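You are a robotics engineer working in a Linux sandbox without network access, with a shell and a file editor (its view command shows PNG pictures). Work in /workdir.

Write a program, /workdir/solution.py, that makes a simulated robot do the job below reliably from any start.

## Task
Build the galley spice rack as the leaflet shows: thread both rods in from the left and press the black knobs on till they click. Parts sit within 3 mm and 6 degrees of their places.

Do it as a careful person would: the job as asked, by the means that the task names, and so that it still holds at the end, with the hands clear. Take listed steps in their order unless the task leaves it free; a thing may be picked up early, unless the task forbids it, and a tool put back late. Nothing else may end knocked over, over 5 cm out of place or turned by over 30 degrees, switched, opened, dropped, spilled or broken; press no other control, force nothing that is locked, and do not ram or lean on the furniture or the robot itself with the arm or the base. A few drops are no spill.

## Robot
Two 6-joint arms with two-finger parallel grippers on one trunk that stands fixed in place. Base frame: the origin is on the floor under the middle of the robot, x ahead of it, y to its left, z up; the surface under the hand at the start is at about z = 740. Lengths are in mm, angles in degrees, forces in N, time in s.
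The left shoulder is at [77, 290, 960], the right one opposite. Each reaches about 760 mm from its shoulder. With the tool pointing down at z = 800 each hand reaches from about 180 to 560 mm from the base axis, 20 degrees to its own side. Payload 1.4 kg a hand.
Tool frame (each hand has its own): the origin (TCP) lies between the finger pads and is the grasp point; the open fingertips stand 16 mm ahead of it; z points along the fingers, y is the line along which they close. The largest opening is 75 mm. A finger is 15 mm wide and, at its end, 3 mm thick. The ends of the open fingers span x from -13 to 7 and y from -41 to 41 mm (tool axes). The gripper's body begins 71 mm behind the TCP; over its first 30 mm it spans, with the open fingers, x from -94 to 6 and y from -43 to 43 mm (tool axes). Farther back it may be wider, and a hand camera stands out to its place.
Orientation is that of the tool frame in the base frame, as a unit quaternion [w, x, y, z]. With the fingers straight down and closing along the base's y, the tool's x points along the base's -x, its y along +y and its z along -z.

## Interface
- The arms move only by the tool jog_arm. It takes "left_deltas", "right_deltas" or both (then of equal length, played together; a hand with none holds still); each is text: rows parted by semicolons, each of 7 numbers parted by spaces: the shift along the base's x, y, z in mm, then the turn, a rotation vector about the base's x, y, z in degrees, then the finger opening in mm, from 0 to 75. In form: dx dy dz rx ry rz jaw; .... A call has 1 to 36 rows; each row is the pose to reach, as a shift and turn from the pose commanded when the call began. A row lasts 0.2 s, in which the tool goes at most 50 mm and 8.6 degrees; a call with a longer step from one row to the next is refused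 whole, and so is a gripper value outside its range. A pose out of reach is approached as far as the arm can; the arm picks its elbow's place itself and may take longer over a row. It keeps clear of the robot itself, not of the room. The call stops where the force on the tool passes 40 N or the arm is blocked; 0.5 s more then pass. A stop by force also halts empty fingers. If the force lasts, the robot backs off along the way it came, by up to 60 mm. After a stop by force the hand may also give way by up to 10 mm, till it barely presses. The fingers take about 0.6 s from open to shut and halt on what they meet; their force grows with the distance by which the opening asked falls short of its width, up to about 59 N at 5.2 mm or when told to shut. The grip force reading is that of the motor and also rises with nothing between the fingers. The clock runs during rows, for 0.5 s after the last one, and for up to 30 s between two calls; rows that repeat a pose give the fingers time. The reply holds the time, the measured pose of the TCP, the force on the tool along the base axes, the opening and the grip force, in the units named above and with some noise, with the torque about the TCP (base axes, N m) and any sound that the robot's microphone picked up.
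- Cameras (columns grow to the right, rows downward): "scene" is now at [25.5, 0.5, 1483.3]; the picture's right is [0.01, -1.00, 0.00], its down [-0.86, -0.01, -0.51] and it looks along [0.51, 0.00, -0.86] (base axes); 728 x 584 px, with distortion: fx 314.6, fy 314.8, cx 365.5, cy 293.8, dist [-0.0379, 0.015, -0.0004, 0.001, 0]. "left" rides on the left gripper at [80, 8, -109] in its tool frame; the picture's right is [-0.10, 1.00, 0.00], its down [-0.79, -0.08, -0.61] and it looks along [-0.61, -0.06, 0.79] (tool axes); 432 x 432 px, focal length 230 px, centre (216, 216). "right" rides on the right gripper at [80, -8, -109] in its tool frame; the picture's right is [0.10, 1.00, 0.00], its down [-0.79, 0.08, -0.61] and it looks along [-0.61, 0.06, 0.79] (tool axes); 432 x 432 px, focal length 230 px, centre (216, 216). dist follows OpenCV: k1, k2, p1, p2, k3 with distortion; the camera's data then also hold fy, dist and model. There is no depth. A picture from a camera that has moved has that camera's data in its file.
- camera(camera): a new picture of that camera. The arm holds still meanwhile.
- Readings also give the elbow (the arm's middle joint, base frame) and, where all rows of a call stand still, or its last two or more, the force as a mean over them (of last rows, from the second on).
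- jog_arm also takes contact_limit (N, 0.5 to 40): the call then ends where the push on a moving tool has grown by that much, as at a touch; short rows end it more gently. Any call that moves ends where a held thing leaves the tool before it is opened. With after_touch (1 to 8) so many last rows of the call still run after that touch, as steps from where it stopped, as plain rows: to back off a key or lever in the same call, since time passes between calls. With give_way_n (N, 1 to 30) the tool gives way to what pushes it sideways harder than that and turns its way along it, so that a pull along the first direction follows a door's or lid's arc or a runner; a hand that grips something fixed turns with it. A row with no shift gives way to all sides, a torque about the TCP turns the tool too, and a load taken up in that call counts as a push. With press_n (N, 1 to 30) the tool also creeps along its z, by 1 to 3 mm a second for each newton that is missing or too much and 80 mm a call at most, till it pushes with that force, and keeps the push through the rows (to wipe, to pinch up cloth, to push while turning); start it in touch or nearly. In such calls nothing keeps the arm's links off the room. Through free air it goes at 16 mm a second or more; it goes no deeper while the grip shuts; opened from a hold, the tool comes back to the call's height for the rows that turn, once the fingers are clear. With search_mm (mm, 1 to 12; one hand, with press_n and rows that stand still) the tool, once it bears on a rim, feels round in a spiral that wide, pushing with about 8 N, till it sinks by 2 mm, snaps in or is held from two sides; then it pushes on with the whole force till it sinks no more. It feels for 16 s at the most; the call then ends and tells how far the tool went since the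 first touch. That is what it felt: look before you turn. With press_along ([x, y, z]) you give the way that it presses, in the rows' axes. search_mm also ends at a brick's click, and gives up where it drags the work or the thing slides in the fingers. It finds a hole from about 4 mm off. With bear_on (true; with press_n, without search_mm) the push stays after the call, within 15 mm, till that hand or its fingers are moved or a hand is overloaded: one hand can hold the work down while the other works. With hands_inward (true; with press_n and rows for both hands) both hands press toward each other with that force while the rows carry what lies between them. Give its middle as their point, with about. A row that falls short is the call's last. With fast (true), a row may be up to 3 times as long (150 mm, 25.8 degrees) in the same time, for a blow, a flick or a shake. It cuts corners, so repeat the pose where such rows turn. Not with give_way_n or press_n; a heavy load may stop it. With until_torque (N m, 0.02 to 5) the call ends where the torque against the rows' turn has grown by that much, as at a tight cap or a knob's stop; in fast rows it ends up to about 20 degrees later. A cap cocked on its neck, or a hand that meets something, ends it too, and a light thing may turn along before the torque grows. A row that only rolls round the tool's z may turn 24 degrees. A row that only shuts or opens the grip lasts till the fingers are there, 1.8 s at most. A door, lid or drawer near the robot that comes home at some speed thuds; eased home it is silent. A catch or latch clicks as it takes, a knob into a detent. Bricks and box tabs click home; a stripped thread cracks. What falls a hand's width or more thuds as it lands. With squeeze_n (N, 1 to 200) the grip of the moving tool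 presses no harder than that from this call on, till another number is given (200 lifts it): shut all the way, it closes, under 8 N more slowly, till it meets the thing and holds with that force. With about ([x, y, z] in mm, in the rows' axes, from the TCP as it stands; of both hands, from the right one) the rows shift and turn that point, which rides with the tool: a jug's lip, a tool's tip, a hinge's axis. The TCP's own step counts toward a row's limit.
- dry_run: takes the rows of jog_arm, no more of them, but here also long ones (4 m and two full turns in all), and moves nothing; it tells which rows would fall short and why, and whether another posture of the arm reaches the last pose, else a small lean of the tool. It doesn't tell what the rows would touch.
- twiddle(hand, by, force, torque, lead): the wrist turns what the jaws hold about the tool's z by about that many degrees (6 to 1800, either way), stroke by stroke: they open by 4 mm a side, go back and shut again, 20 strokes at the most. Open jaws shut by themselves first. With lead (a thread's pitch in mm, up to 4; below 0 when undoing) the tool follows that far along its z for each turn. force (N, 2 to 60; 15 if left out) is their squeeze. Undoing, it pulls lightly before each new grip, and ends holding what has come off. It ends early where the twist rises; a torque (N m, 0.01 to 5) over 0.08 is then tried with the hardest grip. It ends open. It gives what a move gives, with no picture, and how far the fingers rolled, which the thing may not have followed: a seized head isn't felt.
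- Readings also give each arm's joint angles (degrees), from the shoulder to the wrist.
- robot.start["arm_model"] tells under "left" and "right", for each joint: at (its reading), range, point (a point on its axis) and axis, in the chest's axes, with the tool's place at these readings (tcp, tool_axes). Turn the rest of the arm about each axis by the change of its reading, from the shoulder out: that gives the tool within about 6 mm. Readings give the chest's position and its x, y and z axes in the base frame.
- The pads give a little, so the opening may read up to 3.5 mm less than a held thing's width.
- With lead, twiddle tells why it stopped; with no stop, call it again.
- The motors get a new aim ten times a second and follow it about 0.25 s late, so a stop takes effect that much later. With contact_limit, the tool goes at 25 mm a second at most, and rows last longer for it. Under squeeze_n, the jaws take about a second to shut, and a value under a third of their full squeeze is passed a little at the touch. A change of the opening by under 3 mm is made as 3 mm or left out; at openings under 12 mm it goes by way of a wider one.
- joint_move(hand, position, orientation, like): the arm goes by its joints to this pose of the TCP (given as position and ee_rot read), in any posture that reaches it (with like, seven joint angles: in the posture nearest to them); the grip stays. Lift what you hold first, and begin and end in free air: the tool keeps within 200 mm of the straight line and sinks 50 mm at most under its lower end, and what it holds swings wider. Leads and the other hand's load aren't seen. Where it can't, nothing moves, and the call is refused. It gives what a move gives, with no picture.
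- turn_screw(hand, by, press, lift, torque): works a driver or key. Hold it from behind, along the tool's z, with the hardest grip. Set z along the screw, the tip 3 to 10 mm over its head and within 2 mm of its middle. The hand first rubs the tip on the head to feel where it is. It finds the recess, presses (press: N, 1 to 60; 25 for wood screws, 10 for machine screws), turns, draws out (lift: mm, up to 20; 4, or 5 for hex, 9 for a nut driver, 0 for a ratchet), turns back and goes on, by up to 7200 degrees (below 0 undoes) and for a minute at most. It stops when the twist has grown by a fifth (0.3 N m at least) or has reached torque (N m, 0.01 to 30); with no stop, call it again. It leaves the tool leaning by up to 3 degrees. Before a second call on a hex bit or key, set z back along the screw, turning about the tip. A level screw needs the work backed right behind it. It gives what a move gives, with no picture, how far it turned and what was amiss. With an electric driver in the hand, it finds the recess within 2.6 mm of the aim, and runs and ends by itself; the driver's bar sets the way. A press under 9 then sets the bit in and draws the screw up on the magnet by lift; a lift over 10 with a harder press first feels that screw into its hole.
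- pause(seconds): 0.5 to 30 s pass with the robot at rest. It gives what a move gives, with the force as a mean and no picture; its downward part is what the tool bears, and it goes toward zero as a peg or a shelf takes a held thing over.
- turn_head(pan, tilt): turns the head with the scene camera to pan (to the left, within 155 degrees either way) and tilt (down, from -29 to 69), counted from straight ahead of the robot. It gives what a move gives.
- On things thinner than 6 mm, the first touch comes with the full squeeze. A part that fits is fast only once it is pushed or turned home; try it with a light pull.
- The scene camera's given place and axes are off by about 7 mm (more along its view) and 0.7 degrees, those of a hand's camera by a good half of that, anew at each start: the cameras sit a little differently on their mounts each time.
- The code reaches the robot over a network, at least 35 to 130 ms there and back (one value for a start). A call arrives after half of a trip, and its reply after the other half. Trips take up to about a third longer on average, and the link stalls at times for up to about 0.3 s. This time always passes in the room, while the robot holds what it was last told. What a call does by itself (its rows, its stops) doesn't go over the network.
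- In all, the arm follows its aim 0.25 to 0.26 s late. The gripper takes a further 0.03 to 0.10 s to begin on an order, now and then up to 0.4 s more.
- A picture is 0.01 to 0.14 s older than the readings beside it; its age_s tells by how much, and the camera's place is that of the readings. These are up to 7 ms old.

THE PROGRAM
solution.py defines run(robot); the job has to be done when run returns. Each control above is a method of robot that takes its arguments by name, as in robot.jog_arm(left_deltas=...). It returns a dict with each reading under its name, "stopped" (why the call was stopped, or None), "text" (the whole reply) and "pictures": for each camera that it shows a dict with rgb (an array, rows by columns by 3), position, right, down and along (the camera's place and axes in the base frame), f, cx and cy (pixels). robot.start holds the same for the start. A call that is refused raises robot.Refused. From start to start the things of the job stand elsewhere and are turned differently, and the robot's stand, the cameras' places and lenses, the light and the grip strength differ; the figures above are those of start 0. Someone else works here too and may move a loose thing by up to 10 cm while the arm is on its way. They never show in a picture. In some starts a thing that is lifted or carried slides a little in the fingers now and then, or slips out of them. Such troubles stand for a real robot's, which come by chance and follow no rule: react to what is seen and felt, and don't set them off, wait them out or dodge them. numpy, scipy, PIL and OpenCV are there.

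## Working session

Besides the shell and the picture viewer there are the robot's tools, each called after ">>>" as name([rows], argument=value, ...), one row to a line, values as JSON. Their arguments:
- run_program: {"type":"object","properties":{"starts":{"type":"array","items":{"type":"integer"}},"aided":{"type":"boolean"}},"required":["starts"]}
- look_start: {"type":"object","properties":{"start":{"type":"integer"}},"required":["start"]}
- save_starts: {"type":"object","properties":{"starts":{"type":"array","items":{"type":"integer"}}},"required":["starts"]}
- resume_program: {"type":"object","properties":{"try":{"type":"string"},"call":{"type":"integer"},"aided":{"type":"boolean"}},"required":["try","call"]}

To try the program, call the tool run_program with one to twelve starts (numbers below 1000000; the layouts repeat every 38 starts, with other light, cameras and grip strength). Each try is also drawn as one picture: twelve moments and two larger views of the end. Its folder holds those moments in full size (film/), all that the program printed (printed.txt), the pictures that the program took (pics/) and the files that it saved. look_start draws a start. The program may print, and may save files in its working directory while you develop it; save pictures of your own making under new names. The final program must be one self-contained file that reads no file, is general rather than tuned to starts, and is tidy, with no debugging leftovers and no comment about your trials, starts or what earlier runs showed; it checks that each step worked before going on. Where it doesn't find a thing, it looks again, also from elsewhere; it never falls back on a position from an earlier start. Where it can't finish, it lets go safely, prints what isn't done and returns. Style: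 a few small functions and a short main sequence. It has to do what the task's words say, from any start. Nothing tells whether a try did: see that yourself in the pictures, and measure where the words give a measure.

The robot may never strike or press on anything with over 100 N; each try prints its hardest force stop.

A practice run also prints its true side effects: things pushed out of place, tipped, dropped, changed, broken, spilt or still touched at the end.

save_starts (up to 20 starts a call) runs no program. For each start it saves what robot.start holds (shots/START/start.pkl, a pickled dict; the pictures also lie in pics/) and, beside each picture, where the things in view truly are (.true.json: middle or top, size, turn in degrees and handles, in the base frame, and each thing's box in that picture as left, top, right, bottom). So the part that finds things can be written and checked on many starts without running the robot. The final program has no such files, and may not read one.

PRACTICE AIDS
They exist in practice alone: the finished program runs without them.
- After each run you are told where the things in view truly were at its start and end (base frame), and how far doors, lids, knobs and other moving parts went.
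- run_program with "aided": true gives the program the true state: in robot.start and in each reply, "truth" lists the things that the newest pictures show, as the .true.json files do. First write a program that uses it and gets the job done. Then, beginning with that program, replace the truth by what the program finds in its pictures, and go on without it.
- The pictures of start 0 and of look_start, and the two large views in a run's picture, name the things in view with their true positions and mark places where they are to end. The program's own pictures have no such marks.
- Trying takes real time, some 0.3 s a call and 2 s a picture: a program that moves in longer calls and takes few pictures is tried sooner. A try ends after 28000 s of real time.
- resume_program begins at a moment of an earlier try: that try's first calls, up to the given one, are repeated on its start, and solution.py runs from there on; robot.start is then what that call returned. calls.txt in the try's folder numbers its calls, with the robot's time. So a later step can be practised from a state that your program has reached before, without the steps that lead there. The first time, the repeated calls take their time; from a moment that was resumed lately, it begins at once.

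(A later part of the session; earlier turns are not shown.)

```bash
cd /workdir && ls && cat final.sh && wc -l src/*.py
```

```text
dev
final.sh
mk.sh
old
pics
runs
shots
solution.py
src
start0
tab.py
#!/bin/bash
cd /workdir; cat src/[a-y]_*.py | grep -v -E '^\s*(LOG\b|HOOK\()' > solution.py; python3 dev/lint.py solution.py
   165 src/a_core.py
   161 src/b_shapes.py
   162 src/c_look.py
   155 src/d_belief.py
    79 src/e_match.py
   154 src/f_world.py
   380 src/g_hand.py
   179 src/h_survey.py
   134 src/i_base.py
   136 src/j_plan.py
   199 src/k_take.py
   251 src/l_fit.py
    94 src/m_job.py
  2249 total
```

```bash
cd /workdir && cat src/a_core.py src/b_shapes.py
```

```text
"""Builds the galley spice rack: base, three uprights, back board, two rods, two knobs."""
import collections
import contextlib
import functools
import itertools
import re

import cv2
import numpy as np
from scipy.linalg import block_diag
from scipy.ndimage import minimum_filter
from scipy.spatial import ConvexHull, cKDTree
from scipy.spatial.transform import Rotation

TABLE = 740.0
EX, EY, EZ = np.eye(3)


class Trouble(Exception):
    """A step did not work out."""


class NoWay(Trouble):
    """An arm can't get to a pose."""


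class Lost(Trouble):
    """A thing is not where it was thought to be."""

    def __init__(self, body):
        super().__init__(f"the {body.name} is not where it was")
        self.body = body


def require(condition, complaint):
    if not condition:
        raise Trouble(complaint)


# ---------------------------------------------------------------- poses (4 x 4, mm, degrees)

def unit(v):
    return np.asarray(v, float) / (np.linalg.norm(v, axis=-1, keepdims=True) + 1e-12)


def shift(*v):
    T = np.eye(4)
    T[:3, 3] = np.ravel(v)
    return T


def turn(*v):
    T = np.eye(4)
    T[:3, :3] = cv2.Rodrigues(np.radians(np.ravel(v).astype(float)))[0]
    return T


def frame(x, y, z, origin):
    T = np.eye(4)
    T[:3] = np.column_stack([x, y, z, origin])
    return T


def inv(T):
    out = np.eye(4)
    out[:3, :3] = T[:3, :3].T
    out[:3, 3] = -T[:3, 3] @ T[:3, :3]
    return out


def carry(T, points):
    return np.asarray(points, float) @ T[:3, :3].T + T[:3, 3]


def rotvec(T):
    return np.degrees(Rotation.from_matrix(T[:3, :3]).as_rotvec())


def nudge(step):
    return shift(step[:3]) @ turn(step[3:])


def step_of(T):
    return np.r_[T[:3, 3], rotvec(T)]


def twists(T):
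    """Shifts along and turns about the axes of a frame, as motions about the base's origin (6 x 6)."""
    R = T[:3, :3]
    return np.block([[R, np.cross(T[:3, 3], R.T).T * np.pi / 180], [np.zeros((3, 3)), R]])


def gap(A, B):
    """Shift and turn, in base axes, that lead from pose A to pose B."""
    return np.r_[B[:3, 3] - A[:3, 3], rotvec(B[:3, :3] @ A[:3, :3].T)]


def moved(T, step):
    """The pose after a shift and a turn about its own origin, both in base axes."""
    out = turn(step[3:6]) @ T
    out[:3, 3] = T[:3, 3] + step[:3]
    return out


def heading(T):
    return np.degrees(np.arctan2(T[1, 0], T[0, 0]))


def wrap(angle):
    return (angle + 180) % 360 - 180


def standing(x, y, yaw, z=TABLE):
    return shift(x, y, z) @ turn(0, 0, yaw)


def hand_down(point, yaw=0.0, pitch=0.0, roll=0.0):
    """Tool pose with the fingers down; pitch leans them away from the camera's side."""
    return shift(point) @ turn(0, 0, yaw) @ turn(0, -pitch, 0) @ turn(roll, 0, 0) @ turn(0, 180, 0)


# ---------------------------------------------------------------- kinematics

SIDES = {"left": 1, "right": -1}
LINKS = np.array([[0, 0, 0], [20, 0, 0], [0, 0, 264], [245, 0, 60], [74, 0, 0], [0, 0, 0]], float)
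AXES = np.array([EZ, EY, EY, EY, EZ, EX])
FLANGE = frame(-EZ, EY, EX, [166.3, 0, -44])
LOWEST = np.array([-120, -88, -62, -88, -88, -118])
HIGHEST = np.array([120, 118, 85, 88, 88, 118])
MASSES = np.array([0, 1.5, 1.0, 0.45, 0.4, 0.75])
CENTRES = np.array([[0, 0, 0], [0, 0, 132], [122, 0, 30], [50, 0, 20], [20, 0, 0], [80, 0, -15]])


def chain(side, q):
    """Frames of the six joints, then of the tool."""
    T, frames = shift(60, 300 * side, 960), []
    for link, axis, angle in zip(LINKS, AXES, q):
        T = T @ shift(link) @ turn(axis * angle)
        frames.append(T)
    return frames + [T @ FLANGE]


def joints_for(side, T):
    """Joint angles for a tool pose, or None where it is beyond the arm's length."""
    wrist = T @ inv(FLANGE)
    x, y, z = wrist[:3, 3] - [60, 300 * side, 960]
    swing = np.arctan2(y, x)
    M = (turn(0, 0, -np.degrees(swing)) @ wrist)[:3, :3]
    slope = np.arctan2(-M[2, 0], M[0, 0])
    out, up = np.hypot(x, y) - 20 - 74 * np.cos(slope), z + 74 * np.sin(slope)
    span, fore = np.hypot(out, up), np.hypot(245, 60)
    if not 20 < span < 264 + fore:
        return None
    shoulder = np.arctan2(out, up) - np.arccos((264 ** 2 + span ** 2 - fore ** 2) / (528 * span))
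    forearm = np.arctan2(264 * np.cos(shoulder) - up, out - 264 * np.sin(shoulder)) + np.arctan2(60, 245)
    return wrap(np.degrees([swing, shoulder, forearm - shoulder, slope - forearm,
                            np.arcsin(np.clip(M[1, 0], -1, 1)), np.arctan2(-M[1, 2], M[1, 1])]))


def weight_torques(frames):
    """What the arm's own weight puts on each joint, in N m."""
    frames = np.array(frames[:6])
    moments = np.einsum("kij,kj->ki", frames, np.c_[CENTRES, np.ones(6)])[:, :3] * MASSES[:, None]
    levers = moments[::-1].cumsum(0)[::-1] - frames[:, :3, 3] * MASSES[::-1].cumsum()[::-1, None]
    return (np.cross(levers, -9.81e-3 * EZ) * np.einsum("kij,kj->ki", frames[:, :3, :3], AXES)).sum(1)


# ---------------------------------------------------------------- shapes of the parts

ALONG_X = frame(EY, EZ, EX, [0, 0, 0])
ALONG_Y = frame(EX, EZ, -EY, [0, 0, 0])
SLOTS = (-100, 0, 100)


def oblong(u0, u1, v0, v1):
    return [(u0, v0), (u1, v0), (u1, v1), (u0, v1)]


def ring(radius, u=0.0, v=0.0, n=24):
    a = (np.arange(n) + 0.5) * 2 * np.pi / n
    return np.c_[u + radius * np.cos(a), v + radius * np.sin(a)]


def raised(outline, level, T=np.eye(4)):
    return carry(T, np.c_[outline, np.full(len(outline), level)])


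def spanned(corners):
    """Points on the lines between the corners of a block."""
    return np.vstack([np.linspace(a, b, 6)[1:-1] for a, b in itertools.combinations(corners, 2)])


class Shape:
    """Sample points on a thing's edges, and convex blocks that fill it."""

    def __init__(self, stuff, spacing=3.0):
        self.stuff, self.spacing = stuff, spacing
        self.rows, self.blocks = [], []

    def edge(self, a, b, face1, face2, smooth=False):
        length = np.linalg.norm(b - a)
        n = max(1, int(round(length / self.spacing)))
        for k in range(n):
            self.rows.append([*(a + (b - a) * (k + 0.5) / n), *unit(b - a), *face1, *face2, length / n, smooth])

    def loft(self, low, high, axis, ends, sides):
        """The edges of a solid between two outlines (anticlockwise; clockwise for a hole)."""
        faces = unit(np.cross(np.roll(low, -1, 0) - low, high - low))
        for k, face in enumerate(faces):
            after = (k + 1) % len(faces)
            if ends[0]:
                self.edge(low[k], low[after], -axis, face)
            if ends[1]:
                self.edge(high[k], high[after], axis, face)
            if sides:
                self.edge(low[k], high[k], faces[k - 1], face, sides == "smooth")
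        return self

    def prism(self, outline, lo, hi, T=np.eye(4), ends=(1, 1), sides="sharp", pieces=None):
        for piece in [outline] if pieces is None else pieces:
            self.block(np.r_[raised(piece, lo, T), raised(piece, hi, T)])
        return self.loft(raised(outline, lo, T), raised(outline, hi, T), T[:3, 2], ends, sides)

    def hole(self, outline, lo, hi, T=np.eye(4), ends=(1, 1)):
        return self.prism(outline[::-1], lo, hi, T, ends, sides=None, pieces=[])

    def block(self, corners):
        hull = ConvexHull(corners)
        self.blocks.append((np.unique(hull.equations.round(5), axis=0), hull.points[hull.vertices]))
        return self

    def box(self, *ranges):
        return self.block(list(itertools.product(*ranges)))

    def done(self):
        rows = np.array(self.rows).reshape(-1, 14)
        self.points, self.tangents, self.face1, self.face2 = (rows[:, k:k + 3] for k in (0, 3, 6, 9))
        self.lengths, self.smooth = rows[:, 12], rows[:, 13] > 0
        self.corners = np.vstack([corners for _, corners in self.blocks])
        self.low, self.high = self.corners.min(0), self.corners.max(0)
        self.middle = (self.low + self.high) / 2
        self.probes = np.vstack([self.corners, self.points[::3]] + [spanned(c) for _, c in self.blocks if not self.rows])
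        return self


def base_shape():
    """x along it, y toward its back, origin under its middle."""
    shape = Shape("wood").prism(oblong(-118, 118, -44, 44), 0, 18)
    for x in SLOTS:
        shape.hole(oblong(x - 4.5, x + 4.5, -26, 14), 0, 18, ends=(0, 1))
    return shape.done()


def upright_shape():
    """Axes as the base's, origin at the height of its shoulders."""
    front = [(24.2, 82), (23, 85), (-29, 85), (-41, 73)]
    back = [(41, 0), (41, 85), (33, 85), (31.8, 82)]
    outline = [(-41, 0), (-26, 0), (-26, -16), (14, -16), (14, 0), *back, (31.8, 45), (24.2, 45), *front]
    pieces = [[(-41, 0), (24.2, 0), *front], oblong(0, 41, 0, 45), [(31.8, 0), *back], oblong(-26, 14, -16, 5)]
    shape = Shape("wood").prism(outline, -4.5, 4.5, ALONG_X, pieces=pieces)
    for z in (28, 60):
        shape.hole(ring(5.5, -28, z, 16), -4.5, 4.5, ALONG_X)
    return shape.done()


def board_shape():
    notch = [(-7.1, 0), (-5.1, 4), (-5.1, 45), (5.1, 45), (5.1, 4), (7.1, 0)]
    outline = [(-118, 0), *[(x + u, v) for x in SLOTS for u, v in notch], (118, 0), (118, 85), (-118, 85)]
    tabs = [(-118, -105.1), (-94.9, -5.1), (5.1, 94.9), (105.1, 118)]
    pieces = [oblong(-118, 118, 45, 85)] + [oblong(a, b, 0, 85) for a, b in tabs]
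    return Shape("wood").prism(outline, -3.5, 3.5, ALONG_Y, pieces=pieces).done()


def rod_shape():
    """x from the head to the tip, origin in its middle."""
    shape = Shape("steel").prism(ring(9), -113.5, -108.5, ALONG_X, sides="smooth")
    shape.prism(ring(4.8), -108.5, 102, ALONG_X, ends=(0, 1), sides="smooth")
    shape.prism(ring(2.8), 102, 111, ALONG_X, ends=(0, 0), sides="smooth")
    return shape.prism(ring(1.5, n=12), 111, 113.5, ALONG_X, ends=(0, 1), sides=None).done()


def knob_shape():
    """x out of its bore, origin in its middle."""
    shape = Shape("black", 2.0).prism(ring(10.1, n=8), -10, 10, ALONG_X)
    return shape.hole(ring(3.2, n=12), -10, 10, ALONG_X, ends=(0, 1)).done()


def grooved(shape, half, height, grooves, floor, lo, hi):
    """Adds a bar along x with grooves (from y, to y) in its top."""
    top = [p for a, b in grooves[::-1] for p in ((b, height), (b, floor), (a, floor), (a, height))]
    walls = np.reshape([-half, *np.ravel(grooves), half], (-1, 2))
    pieces = [oblong(-half, half, 0, floor)] + [oblong(a, b, 0, height) for a, b in walls]
    return shape.prism([(-half, 0), (half, 0), (half, height), *top, (-half, height)], lo, hi, ALONG_X, pieces=pieces)


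def rest_shape():
    shape = Shape("wood").prism(oblong(-15, 15, 0, 6), -65, 65, ALONG_X, ends=(0, 0))
    for x in (-70, 70):
        grooved(shape, 40, 22, [(-30, -18), (18, 30)], 16, x - 5, x + 5)
    return shape.done()


FINGER = [(-64, -60, 28), (-50, -48, 23.8), (-11, -25.8, 7.6), (16, -6.8, 2.8)]


@functools.lru_cache(None)
def gripper_shape(opening):
    """In tool axes. FINGER lists sections of a finger: z, x of its back edge, thickness."""
    shape = Shape("black", 2.0)
    for side in (-1, 1):
        cuts = [raised(oblong(x, 6.8, *sorted([side * opening / 2, side * (opening / 2 + t)])), z) for z, x, t in FINGER]
        for low, high in zip(cuts, cuts[1:]):
            shape.block(np.r_[low, high])
        shape.loft(cuts[2], cuts[3], EZ, (0, 1), "sharp")
    half = max(48, opening / 2 + 30)
    return shape.box((-94, 9), (-half, half), (-101, -62)).box((-80, 5), (-38, 38), (-200, -101)).done()


BASE, UPRIGHT, BOARD, ROD, KNOB = base_shape(), upright_shape(), board_shape(), rod_shape(), knob_shape()
FLAT = {UPRIGHT: [turn(0, 90, 0), turn(0, -90, 0)], BOARD: [turn(90, 0, 0), turn(-90, 0, 0)]}
UPRIGHT_HOLDER = Shape("wood").prism(oblong(-75, 75, -30, 30), 0, 23).done()
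BOARD_HOLDER = grooved(Shape("wood"), 25, 24, [(-4.5, 4.5)], 6, -80, 80).done()
ROD_REST = rest_shape()
CAMERA = Shape("black").box((-25, 25), (-25, 60), (-32, 4)).done()
WRIST = Shape("black").box((-35, 105), (-38, 38), (-38, 45)).box((38, 110), (-35, 35), (0, 102)).done()
FOREARM = Shape("black").box((0, 250), (-38, 38), (10, 95)).done()
```

```bash
cd /workdir && cat src/f_world.py src/h_survey.py
```

```text
# ---------------------------------------------------------------- the things on the bench

GOOD_MATCH = {"wood": 0.45, "black": 0.45, "steel": 0.3}
FLOOR = np.array([0.15, 0.15, 0.15, 0.1, 0.1, 0.1])
NUDGED = np.array([6, 6, 0, 0, 0, 3])
SLIPPED = np.array([2.5, 0, 2.5, 0, 3, 0])
ON_BENCH = np.array([40, 40, 0.1, 0.05, 0.05, 25])
FALLEN = np.array([15, 15, 5, 6, 6, 8])


def level_axes(pose, point):
    """The room's axes at a point of a body, in the body's frame."""
    return inv(pose) @ shift(carry(pose, point))


class World(Belief):
    def __init__(self):
        super().__init__()
        self.bodies, self.fixtures, self.screens = [], [], []

    def add(self, name, shape, local=np.eye(4), sigma=np.zeros(6), parent=None):
        self.bodies.append(Body(self, name, shape, local, sigma, parent))
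        return self.bodies[-1]

    def known(self):
        return [body for body in self.bodies if body.located]

    def family(self, lead):
        return [body for body in self.bodies if body.rides_on(lead)]

    def scene(self, group):
        """The group's shapes relative to its first body, and all the other shapes as they stand."""
        return ([(body.shape, inv(group[0].pose) @ body.pose) for body in group],
                [(body.shape, body.pose, 1.5 if body.name == "gripper" else -0.3)
                 for body in self.known() if body not in group] + [(*placed, 0) for placed in self.screens])

    def find_near(self, picture, camera, group, widening=0):
        """Matches a group round the place where it is expected."""
        lead = group[0]
        return match(picture, camera.pose, lead.pose, *self.scene(group), self.spread(camera, lead) * 2 + widening)

    def check(self, picture, camera, group, floor):
        """Takes in a group's match. True if it is there, False if not, None if it can't be seen."""
        lead, fit = group[0], self.find_near(picture, camera, group)
        if fit is None:
            return None
        pose, information, quality, _ = fit
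        LOG.append((lead.name, len(group), quality, fit[3], step_of(inv(lead.pose) @ pose)))
        if quality < GOOD_MATCH[lead.shape.stuff]:
            return False
        self.fuse(camera, lead, inv(camera.pose) @ pose, floored(information, floor))
        return True

    def notice_shift(self, picture, camera, group, sigma, axes):
        """Allows for a shift of this size if the group matches clearly better that way."""
        lead, still = group[0], self.find_near(picture, camera, group)
        if still and still[3] > 12 and still[2] < 0.72:
            A = twists(axes) * sigma
            shifted = self.find_near(picture, camera, group, A @ A.T)
            if shifted and shifted[2] > max(still[2] + 0.08, 0.55):
                LOG.append(('say', 'nudged', 0, 999, lead.name, still[2], shifted[2], step_of(inv(lead.pose) @ shifted[0])))
                lead.loosen(sigma, axes)
                self.fuse(camera, lead, inv(camera.pose) @ shifted[0], floored(shifted[1], FLOOR * 8))

    def observe(self, picture, camera, bodies):
        """Brings the belief up to date with a picture, beginning with what shows best."""
        views = {body: View(picture, camera.pose, body.pose, *self.scene([body])) for body in bodies}
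        shown = sorted((body for body in bodies if views[body].amount > 6), key=lambda body: -views[body].amount)
        for body in shown:
            group = [body] + [b for b in self.family(body) if b is not body]
            if body.parent is None:
                self.notice_shift(picture, camera, group, NUDGED, level_axes(body.pose, body.shape.middle))
            elif body.parent is camera.parent:
                self.notice_shift(picture, camera, group, SLIPPED * [4, 0, 4, 0, 2, 0], inv(body.local))
            if len(group) > 1 and np.median(views[body].blur(self.spread(camera, body))) > 1.5:
                self.check(picture, camera, group, FLOOR * 8)
        seen = {body: self.check(picture, camera, [body], FLOOR) for body in shown}
        for lead in bodies:
            votes = [(1 if seen[body] else -1) * views[body].amount for body in shown if body.rides_on(lead)]
            if votes:
                seen[lead] = seen.get(lead) or sum(votes) > 0
        return seen

    def guesses(self, picture, camera, group, lies, area):
        """Scored poses for a group that lies in one of these ways, at the spots where the picture shows its stuff."""
        shapes, others = self.scene(group)
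        stuff, eye = group[0].shape.stuff, camera[:3, 3]
        uv = np.argwhere(blurred(picture.stuff[stuff], 2.5)[::2, ::2] > 0.3)[:, ::-1] * 2.0
        rays = picture.rays(camera, uv)
        rays = rays[rays[:, 2] < -0.3]
        for lie, doubt in lies:
            middle = carry(lie, group[0].shape.middle)
            spots = np.unique(np.round((eye + rays * (middle[2] - eye[2]) / rays[:, 2:])[:, :2] / 5), axis=0) * 5
            spots = np.c_[spots, np.full(len(spots), middle[2])][area(spots)]
            spots = spots[~obstructed(eye, spots, others)]
            cells = np.round(spots / 110)
            for near in (spots[(cells == cell).all(1)] for cell in np.unique(cells, axis=0)):
                pose = shift(near.mean(0) - middle) @ lie
                view = View(picture, camera, pose, shapes, [])
                if view.amount > 6:
                    k = view.sample(100)
                    uv = picture.project(camera, view.points[k] + (near - near.mean(0))[:, None])
                    score = picture.merit(stuff, 2.5, uv, view.normal[k], view.bare[k]).mean(1)
                    yield score.max(), shift(near[score.argmax()] - near.mean(0)) @ pose, doubt

    def shows(self, picture, camera, points):
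        """Whether most of the points are in the picture and not behind a gripper."""
        uv = picture.project(camera.pose, points)
        grippers = [(body.shape, body.pose, 0) for body in self.bodies if body.name == "gripper"]
        return np.mean(((uv > 0) & (uv < picture.size)).all(1) & ~obstructed(camera.pose[:3, 3], points, grippers)) > 0.7

    def vacant(self, lead, pose):
        """Whether no other thing of the same shape is known to be at about this pose."""
        return all(np.linalg.norm(body.middle - carry(pose, lead.shape.middle)) > 15
                   for body in self.known() if body is not lead and body.shape is lead.shape)

    def newness(self, picture, camera, body):
        """Gives a rating of a flat part's poses, from 0 to 1, by how much wood they explain that no known thing does."""
        if body.shape not in FLAT:
            return lambda pose: 1
        eye, uv = camera[:3, 3], np.mgrid[2:picture.size[0]:4, 2:picture.size[1]:4].reshape(2, -1).T
        ends = eye + picture.rays(camera, uv)
        free = ~obstructed(eye, ends, [(shape, T, 2) for shape, T, _ in self.scene([body])[1]], True)
        ends, votes = ends[free], 2 * pick(picture.stuff["wood"], uv[free]) - 1
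        return lambda pose: np.tanh(max(votes[obstructed(eye, ends, [(body.shape, pose, 0)], True)].sum(), 0) / 150)

    def search(self, picture, camera, lead, lies, area, hunches=()):
        """Looks for a body (with what rides on it) all over an area of the bench, and near some likely poses."""
        group = [lead] + [body for body in self.family(lead) if body is not lead]
        new = self.newness(picture, camera.pose, lead)
        guesses = sorted(self.guesses(picture, camera.pose, group, lies, area), key=lambda guess: -guess[0] * new(guess[1]))
        resting, fallen = ([guess[1:] for guess in guesses if guess[2] is doubt] for doubt in (ON_BENCH, FALLEN))
        fits = []
        for pose, doubt in resting[:8] + fallen[:20] + [(pose, FALLEN) for pose in hunches]:
            if not self.shows(picture, camera, carry(pose, lead.shape.corners)):
                continue
            lead.put(pose, doubt, axes=level_axes(pose, lead.shape.middle))
            sight = unit(lead.middle - camera.pose[:3, 3])
            rough = block_diag((np.eye(3) - np.outer(sight, sight)) / 4 ** 2, np.diag([0, 0, 1 / 7 ** 2]))
            A = np.linalg.inv(twists(level_axes(pose, lead.shape.middle)))
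            spread = np.linalg.inv(np.linalg.inv(self.spread(camera, lead)) + A.T @ rough @ A)
            fit = match(picture, camera.pose, pose, *self.scene(group), spread)
            if fit and (fit[3] > 25 or lead.shape is KNOB) and self.vacant(lead, fit[0]) and new(fit[0]) > 0.1:
                fits.append((fit[2] * fit[3] / (fit[3] + 10) * np.sqrt(new(fit[0])), fit, pose, doubt))
        LOG.append(('search', lead.name, [(round(f[0], 2), round(f[1][2], 2), round(f[1][3])) for f in sorted(fits, key=lambda f: -f[0])]))
        _, fit, pose, doubt = max(fits, key=lambda f: f[0], default=[None] * 4)
        lead.found = fit is not None and fit[2] > GOOD_MATCH[lead.shape.stuff] + 0.1
        if lead.found:
            lead.put(pose, doubt, axes=level_axes(pose, lead.shape.middle))
            self.fuse(camera, lead, inv(camera.pose) @ fit[0], floored(fit[1], FLOOR * 8))
        return lead.found
LOG = []


# ---------------------------------------------------------------- finding the things

def slab(*ranges):
    return Shape("").box(*ranges).done(), np.eye(4)


def leaflets(foot):
    """They stand behind the parts and lean back."""
    return Shape("").box((0, 300), (-900, 900), (0, 300)).done(), shift(foot, 0, TABLE) @ turn(0, 24, 0)


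BENCH = slab((100, 1000), (-900, 900), (600, TABLE))
ROBOT = [slab((-200, 150), (-460, 460), (850, 892)), slab((-100, 70), (-70, 70), (850, 1600)),
         slab((-20, 125), (235, 365), (892, 1020)), slab((-20, 125), (-365, -235), (892, 1020))]


def around(centre, radius):
    return lambda spots: np.linalg.norm(spots[:, :2] - centre[:2], axis=1) < radius


def lying(shape, yaws, tilts=(np.eye(4),), doubt=ON_BENCH, level=TABLE):
    """Poses of a shape whose lowest corner is at a level, each with its doubt."""
    return [(standing(0, 0, yaw, level - carry(tilt, shape.corners)[:, 2].min()) @ tilt, doubt) for yaw in yaws for tilt in tilts]


def likely_lies(body):
    """How a thing may lie that is not where it was. A flat part may have fallen on a face or an edge, on top of something
    or against it; anything else is turned a little."""
    shape, yaws = body.shape, range(0, 360, 12)
    if shape not in FLAT:
        return lying(shape, heading(body.pose) + np.arange(-80, 81, 8), [turn(0, 1 if shape is ROD else 0, 0)])
    tilts = [turn(0, slope, 0) @ turn(0, 0, edge) @ face for face in FLAT[shape] for edge in range(0, 360, 90) for slope in (20, 42, 66, 86)]
    tilts = [tilt for tilt in tilts if np.ptp(carry(tilt, shape.corners)[:, 2]) < 110]
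    return lying(shape, yaws, FLAT[shape]) + lying(shape, yaws, FLAT[shape], FALLEN, TABLE + 20) + lying(shape, yaws, tilts, FALLEN)


def hunches(body):
    """A part may have dropped back into its holder or be about where it was last, off the bench; an upright may lean there."""
    holder, seat = body.seat
    places = [T for T in (holder.pose @ seat, body.pose) if carry(T, body.shape.middle)[2] > TABLE + 12] if holder else []
    tilts = itertools.product((-15, 0, 15), range(-30, 31, 15), [0]) if body.shape is UPRIGHT else [(0, 0, 0)]
    return [shift(0, 0, np.linalg.norm(tilt) / 2) @ T @ turn(tilt) for tilt in tilts for T in places]


class Workshop:
    """The robot's two hands and the things of the job."""

    def __init__(self, robot):
        self.robot, self.world = robot, (world := World())
        self.left, self.right = self.hands = [Hand(robot, world, name) for name in SIDES]
        self.left.other, self.right.other = self.right, self.left
        world.fixtures = [slab((100, 1000), (-900, 900), (600, 850)), leaflets(630), *ROBOT]
        self.base = world.add("base", BASE)
        self.holders = [world.add(*named) for named in (("upright holder", UPRIGHT_HOLDER),
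                                                        ("board holder", BOARD_HOLDER), ("rod rest", ROD_REST))]
        self.uprights = [world.add("upright", UPRIGHT, shift(x, 7, 23), [0.7, 0.7, 0.3, 0.4, 1, 0.7], self.holders[0])
                         for x in (-52, 0, 52)]
        self.board = world.add("back board", BOARD, shift(0, 0, 6), [1.5, 0.7, 0.3, 1.5, 0.2, 0.5], self.holders[1])
        self.rods = [world.add("rod", ROD, shift(0, y, 21), [3, 0.7, 0.3, 0, 0.2, 0.4], self.holders[2]) for y in (-24, 24)]
        self.knobs = [world.add("knob", KNOB) for _ in range(2)]
        self.surveyed, self.site, self.bad_sites, self.balks, self.fitted = False, None, [], [], []

    def things(self):
        return [body for body in self.world.known() if body.name != "gripper"]


def parking(hand):
    return hand_down([280, 370 * hand.side, 1010], 0, 10)


def parked(hand):
    return np.linalg.norm(gap(hand.pose, parking(hand))) < 25


def park(hand):
    if not parked(hand):
        hand.travel(parking(hand))


def view(hand, target, ranges, merit, among=12, aside=0.15):
    """Goes to the best of some vantage points and looks."""
    poses = list(itertools.islice(hand.vantages(np.asarray(target, float), ranges, aside), among))
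    for T in sorted(poses, key=merit, reverse=True)[:3]:
        with contextlib.suppress(NoWay):
            hand.travel(T, None if hand.load else 75)
            return hand.look()
    raise NoWay(f"the {hand.name} camera can't get a view")


def steepness(hand, target):
    return lambda T: unit((T @ hand.camera.local)[:3, 3] - target)[2]


def novelty(hand, body):
    """How unsure the camera's place would be at a pose."""
    def merit(T):
        with hand.imagined(T):
            return np.diag(hand.world.spread(hand.camera, body)) @ [1, 1, 1, 9, 9, 9]
    return merit


def find(hand, body, centre, radius, lies):
    """Searches the bench round a point, from one place after another, and confirms the find from a second place."""
    last, likely, body.found = body.pose, hunches(body), False
    for attempt in range(7):
        aside = turn(0, 0, 120 * attempt)[:3, 0] * radius * (0.5 if attempt > 1 else 0)
        target = np.r_[centre[:2], TABLE + 20] + aside
        view(hand, target, (260, 340) if body.shape is KNOB else (330, 420), steepness(hand, target))
        if hand.world.search(hand.picture, hand.camera, body, lies, around(centre, radius), likely):
            eye = unit(hand.camera.pose[:3, 3] - body.middle)
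            if view(hand, body.middle, (230, 330), lambda T: -abs(unit((T @ hand.camera.local)[:3, 3] - body.middle) @ eye - 0.88)).get(body):
                return
        body.local, body.found = last, False
    raise Trouble(f"the {body.name} was not found")


def calibrate(hand, body):
    """Looks at a body from all sorts of postures, which brings out the arm's errors."""
    for _ in range(5):
        view(hand, body.middle, (240, 380), novelty(hand, body))


def fence(shop):
    """Marks as out of bounds the leaflets behind the job's things and the other job's parts to their left."""
    x, y, _ = np.vstack([carry(body.pose, body.shape.corners) for body in shop.things()]).max(0)
    shop.world.fixtures = [BENCH, leaflets(x + 10), slab((390, 900), (max(y + 5, 200), 900), (600, TABLE + 52)), *ROBOT]


def survey(shop):
    left, right = shop.hands
    for hand in shop.hands:
        park(hand)
    find(right, shop.base, np.array([390, -50]), 260, lying(BASE, range(0, 360, 12)))
    calibrate(right, shop.base)
    find(right, shop.holders[2], np.array([620, -190]), 230, lying(ROD_REST, range(-150, -29, 12)))
    for knob in shop.knobs:
        find(right, knob, np.array([440, -240]), 250, lying(KNOB, range(0, 180, 20)))
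    park(right)
    calibrate(left, shop.base)
    find(left, shop.holders[0], np.array([420, 160]), 230, lying(UPRIGHT_HOLDER, range(0, 360, 12)))
    find(left, shop.holders[1], np.array([600, 120]), 240, lying(BOARD_HOLDER, range(-180, 0, 12)))
    park(left)
    fence(shop)
    shop.surveyed = True


def sighted(hand, body):
    """Looks from above at the place where a body should be."""
    return body.located and view(hand, body.middle, (260, 340), steepness(hand, body.middle)).get(body)


def find_again(shop, body):
    """Looks for a thing where it should be, then for what it stood on, then for itself all round that place."""
    if isinstance(body.parent, Hand):
        return body.loosen(SLIPPED * 3, inv(body.local))
    hand = max(shop.hands, key=lambda hand: body.middle[1] * hand.side - 1000 * bool(hand.load))
    park(hand.other)
    shop.world.fixtures.append(slab(*[(c - 220, c + 220) for c in body.middle[:2]], (600, TABLE + 110)))
    try:
        for thing in dict.fromkeys([body.lead, body]):
            if not (sighted(hand, thing) or sighted(hand, thing)):
                thing.attach(None)
                find(hand, thing, thing.middle, 170, likely_lies(thing))
    finally:
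        fence(shop)
    if hand.other.load:
        park(hand)


def approach(hand, body, G, before, jaw):
    """Brings the tool to just before a pose G on a body, correcting by sight on the way."""
    far = moved(np.eye(4), step_of(before) * 2)
    hand.travel(far @ body.pose @ G, jaw)
    for offset in (far, before):
        if not hand.look().get(body):
            raise Lost(body)
        hand.poise(before @ body.pose @ G, within=(1.5, 1.5, 2) if offset is far else (0.7, 0.7, 1.5))
```

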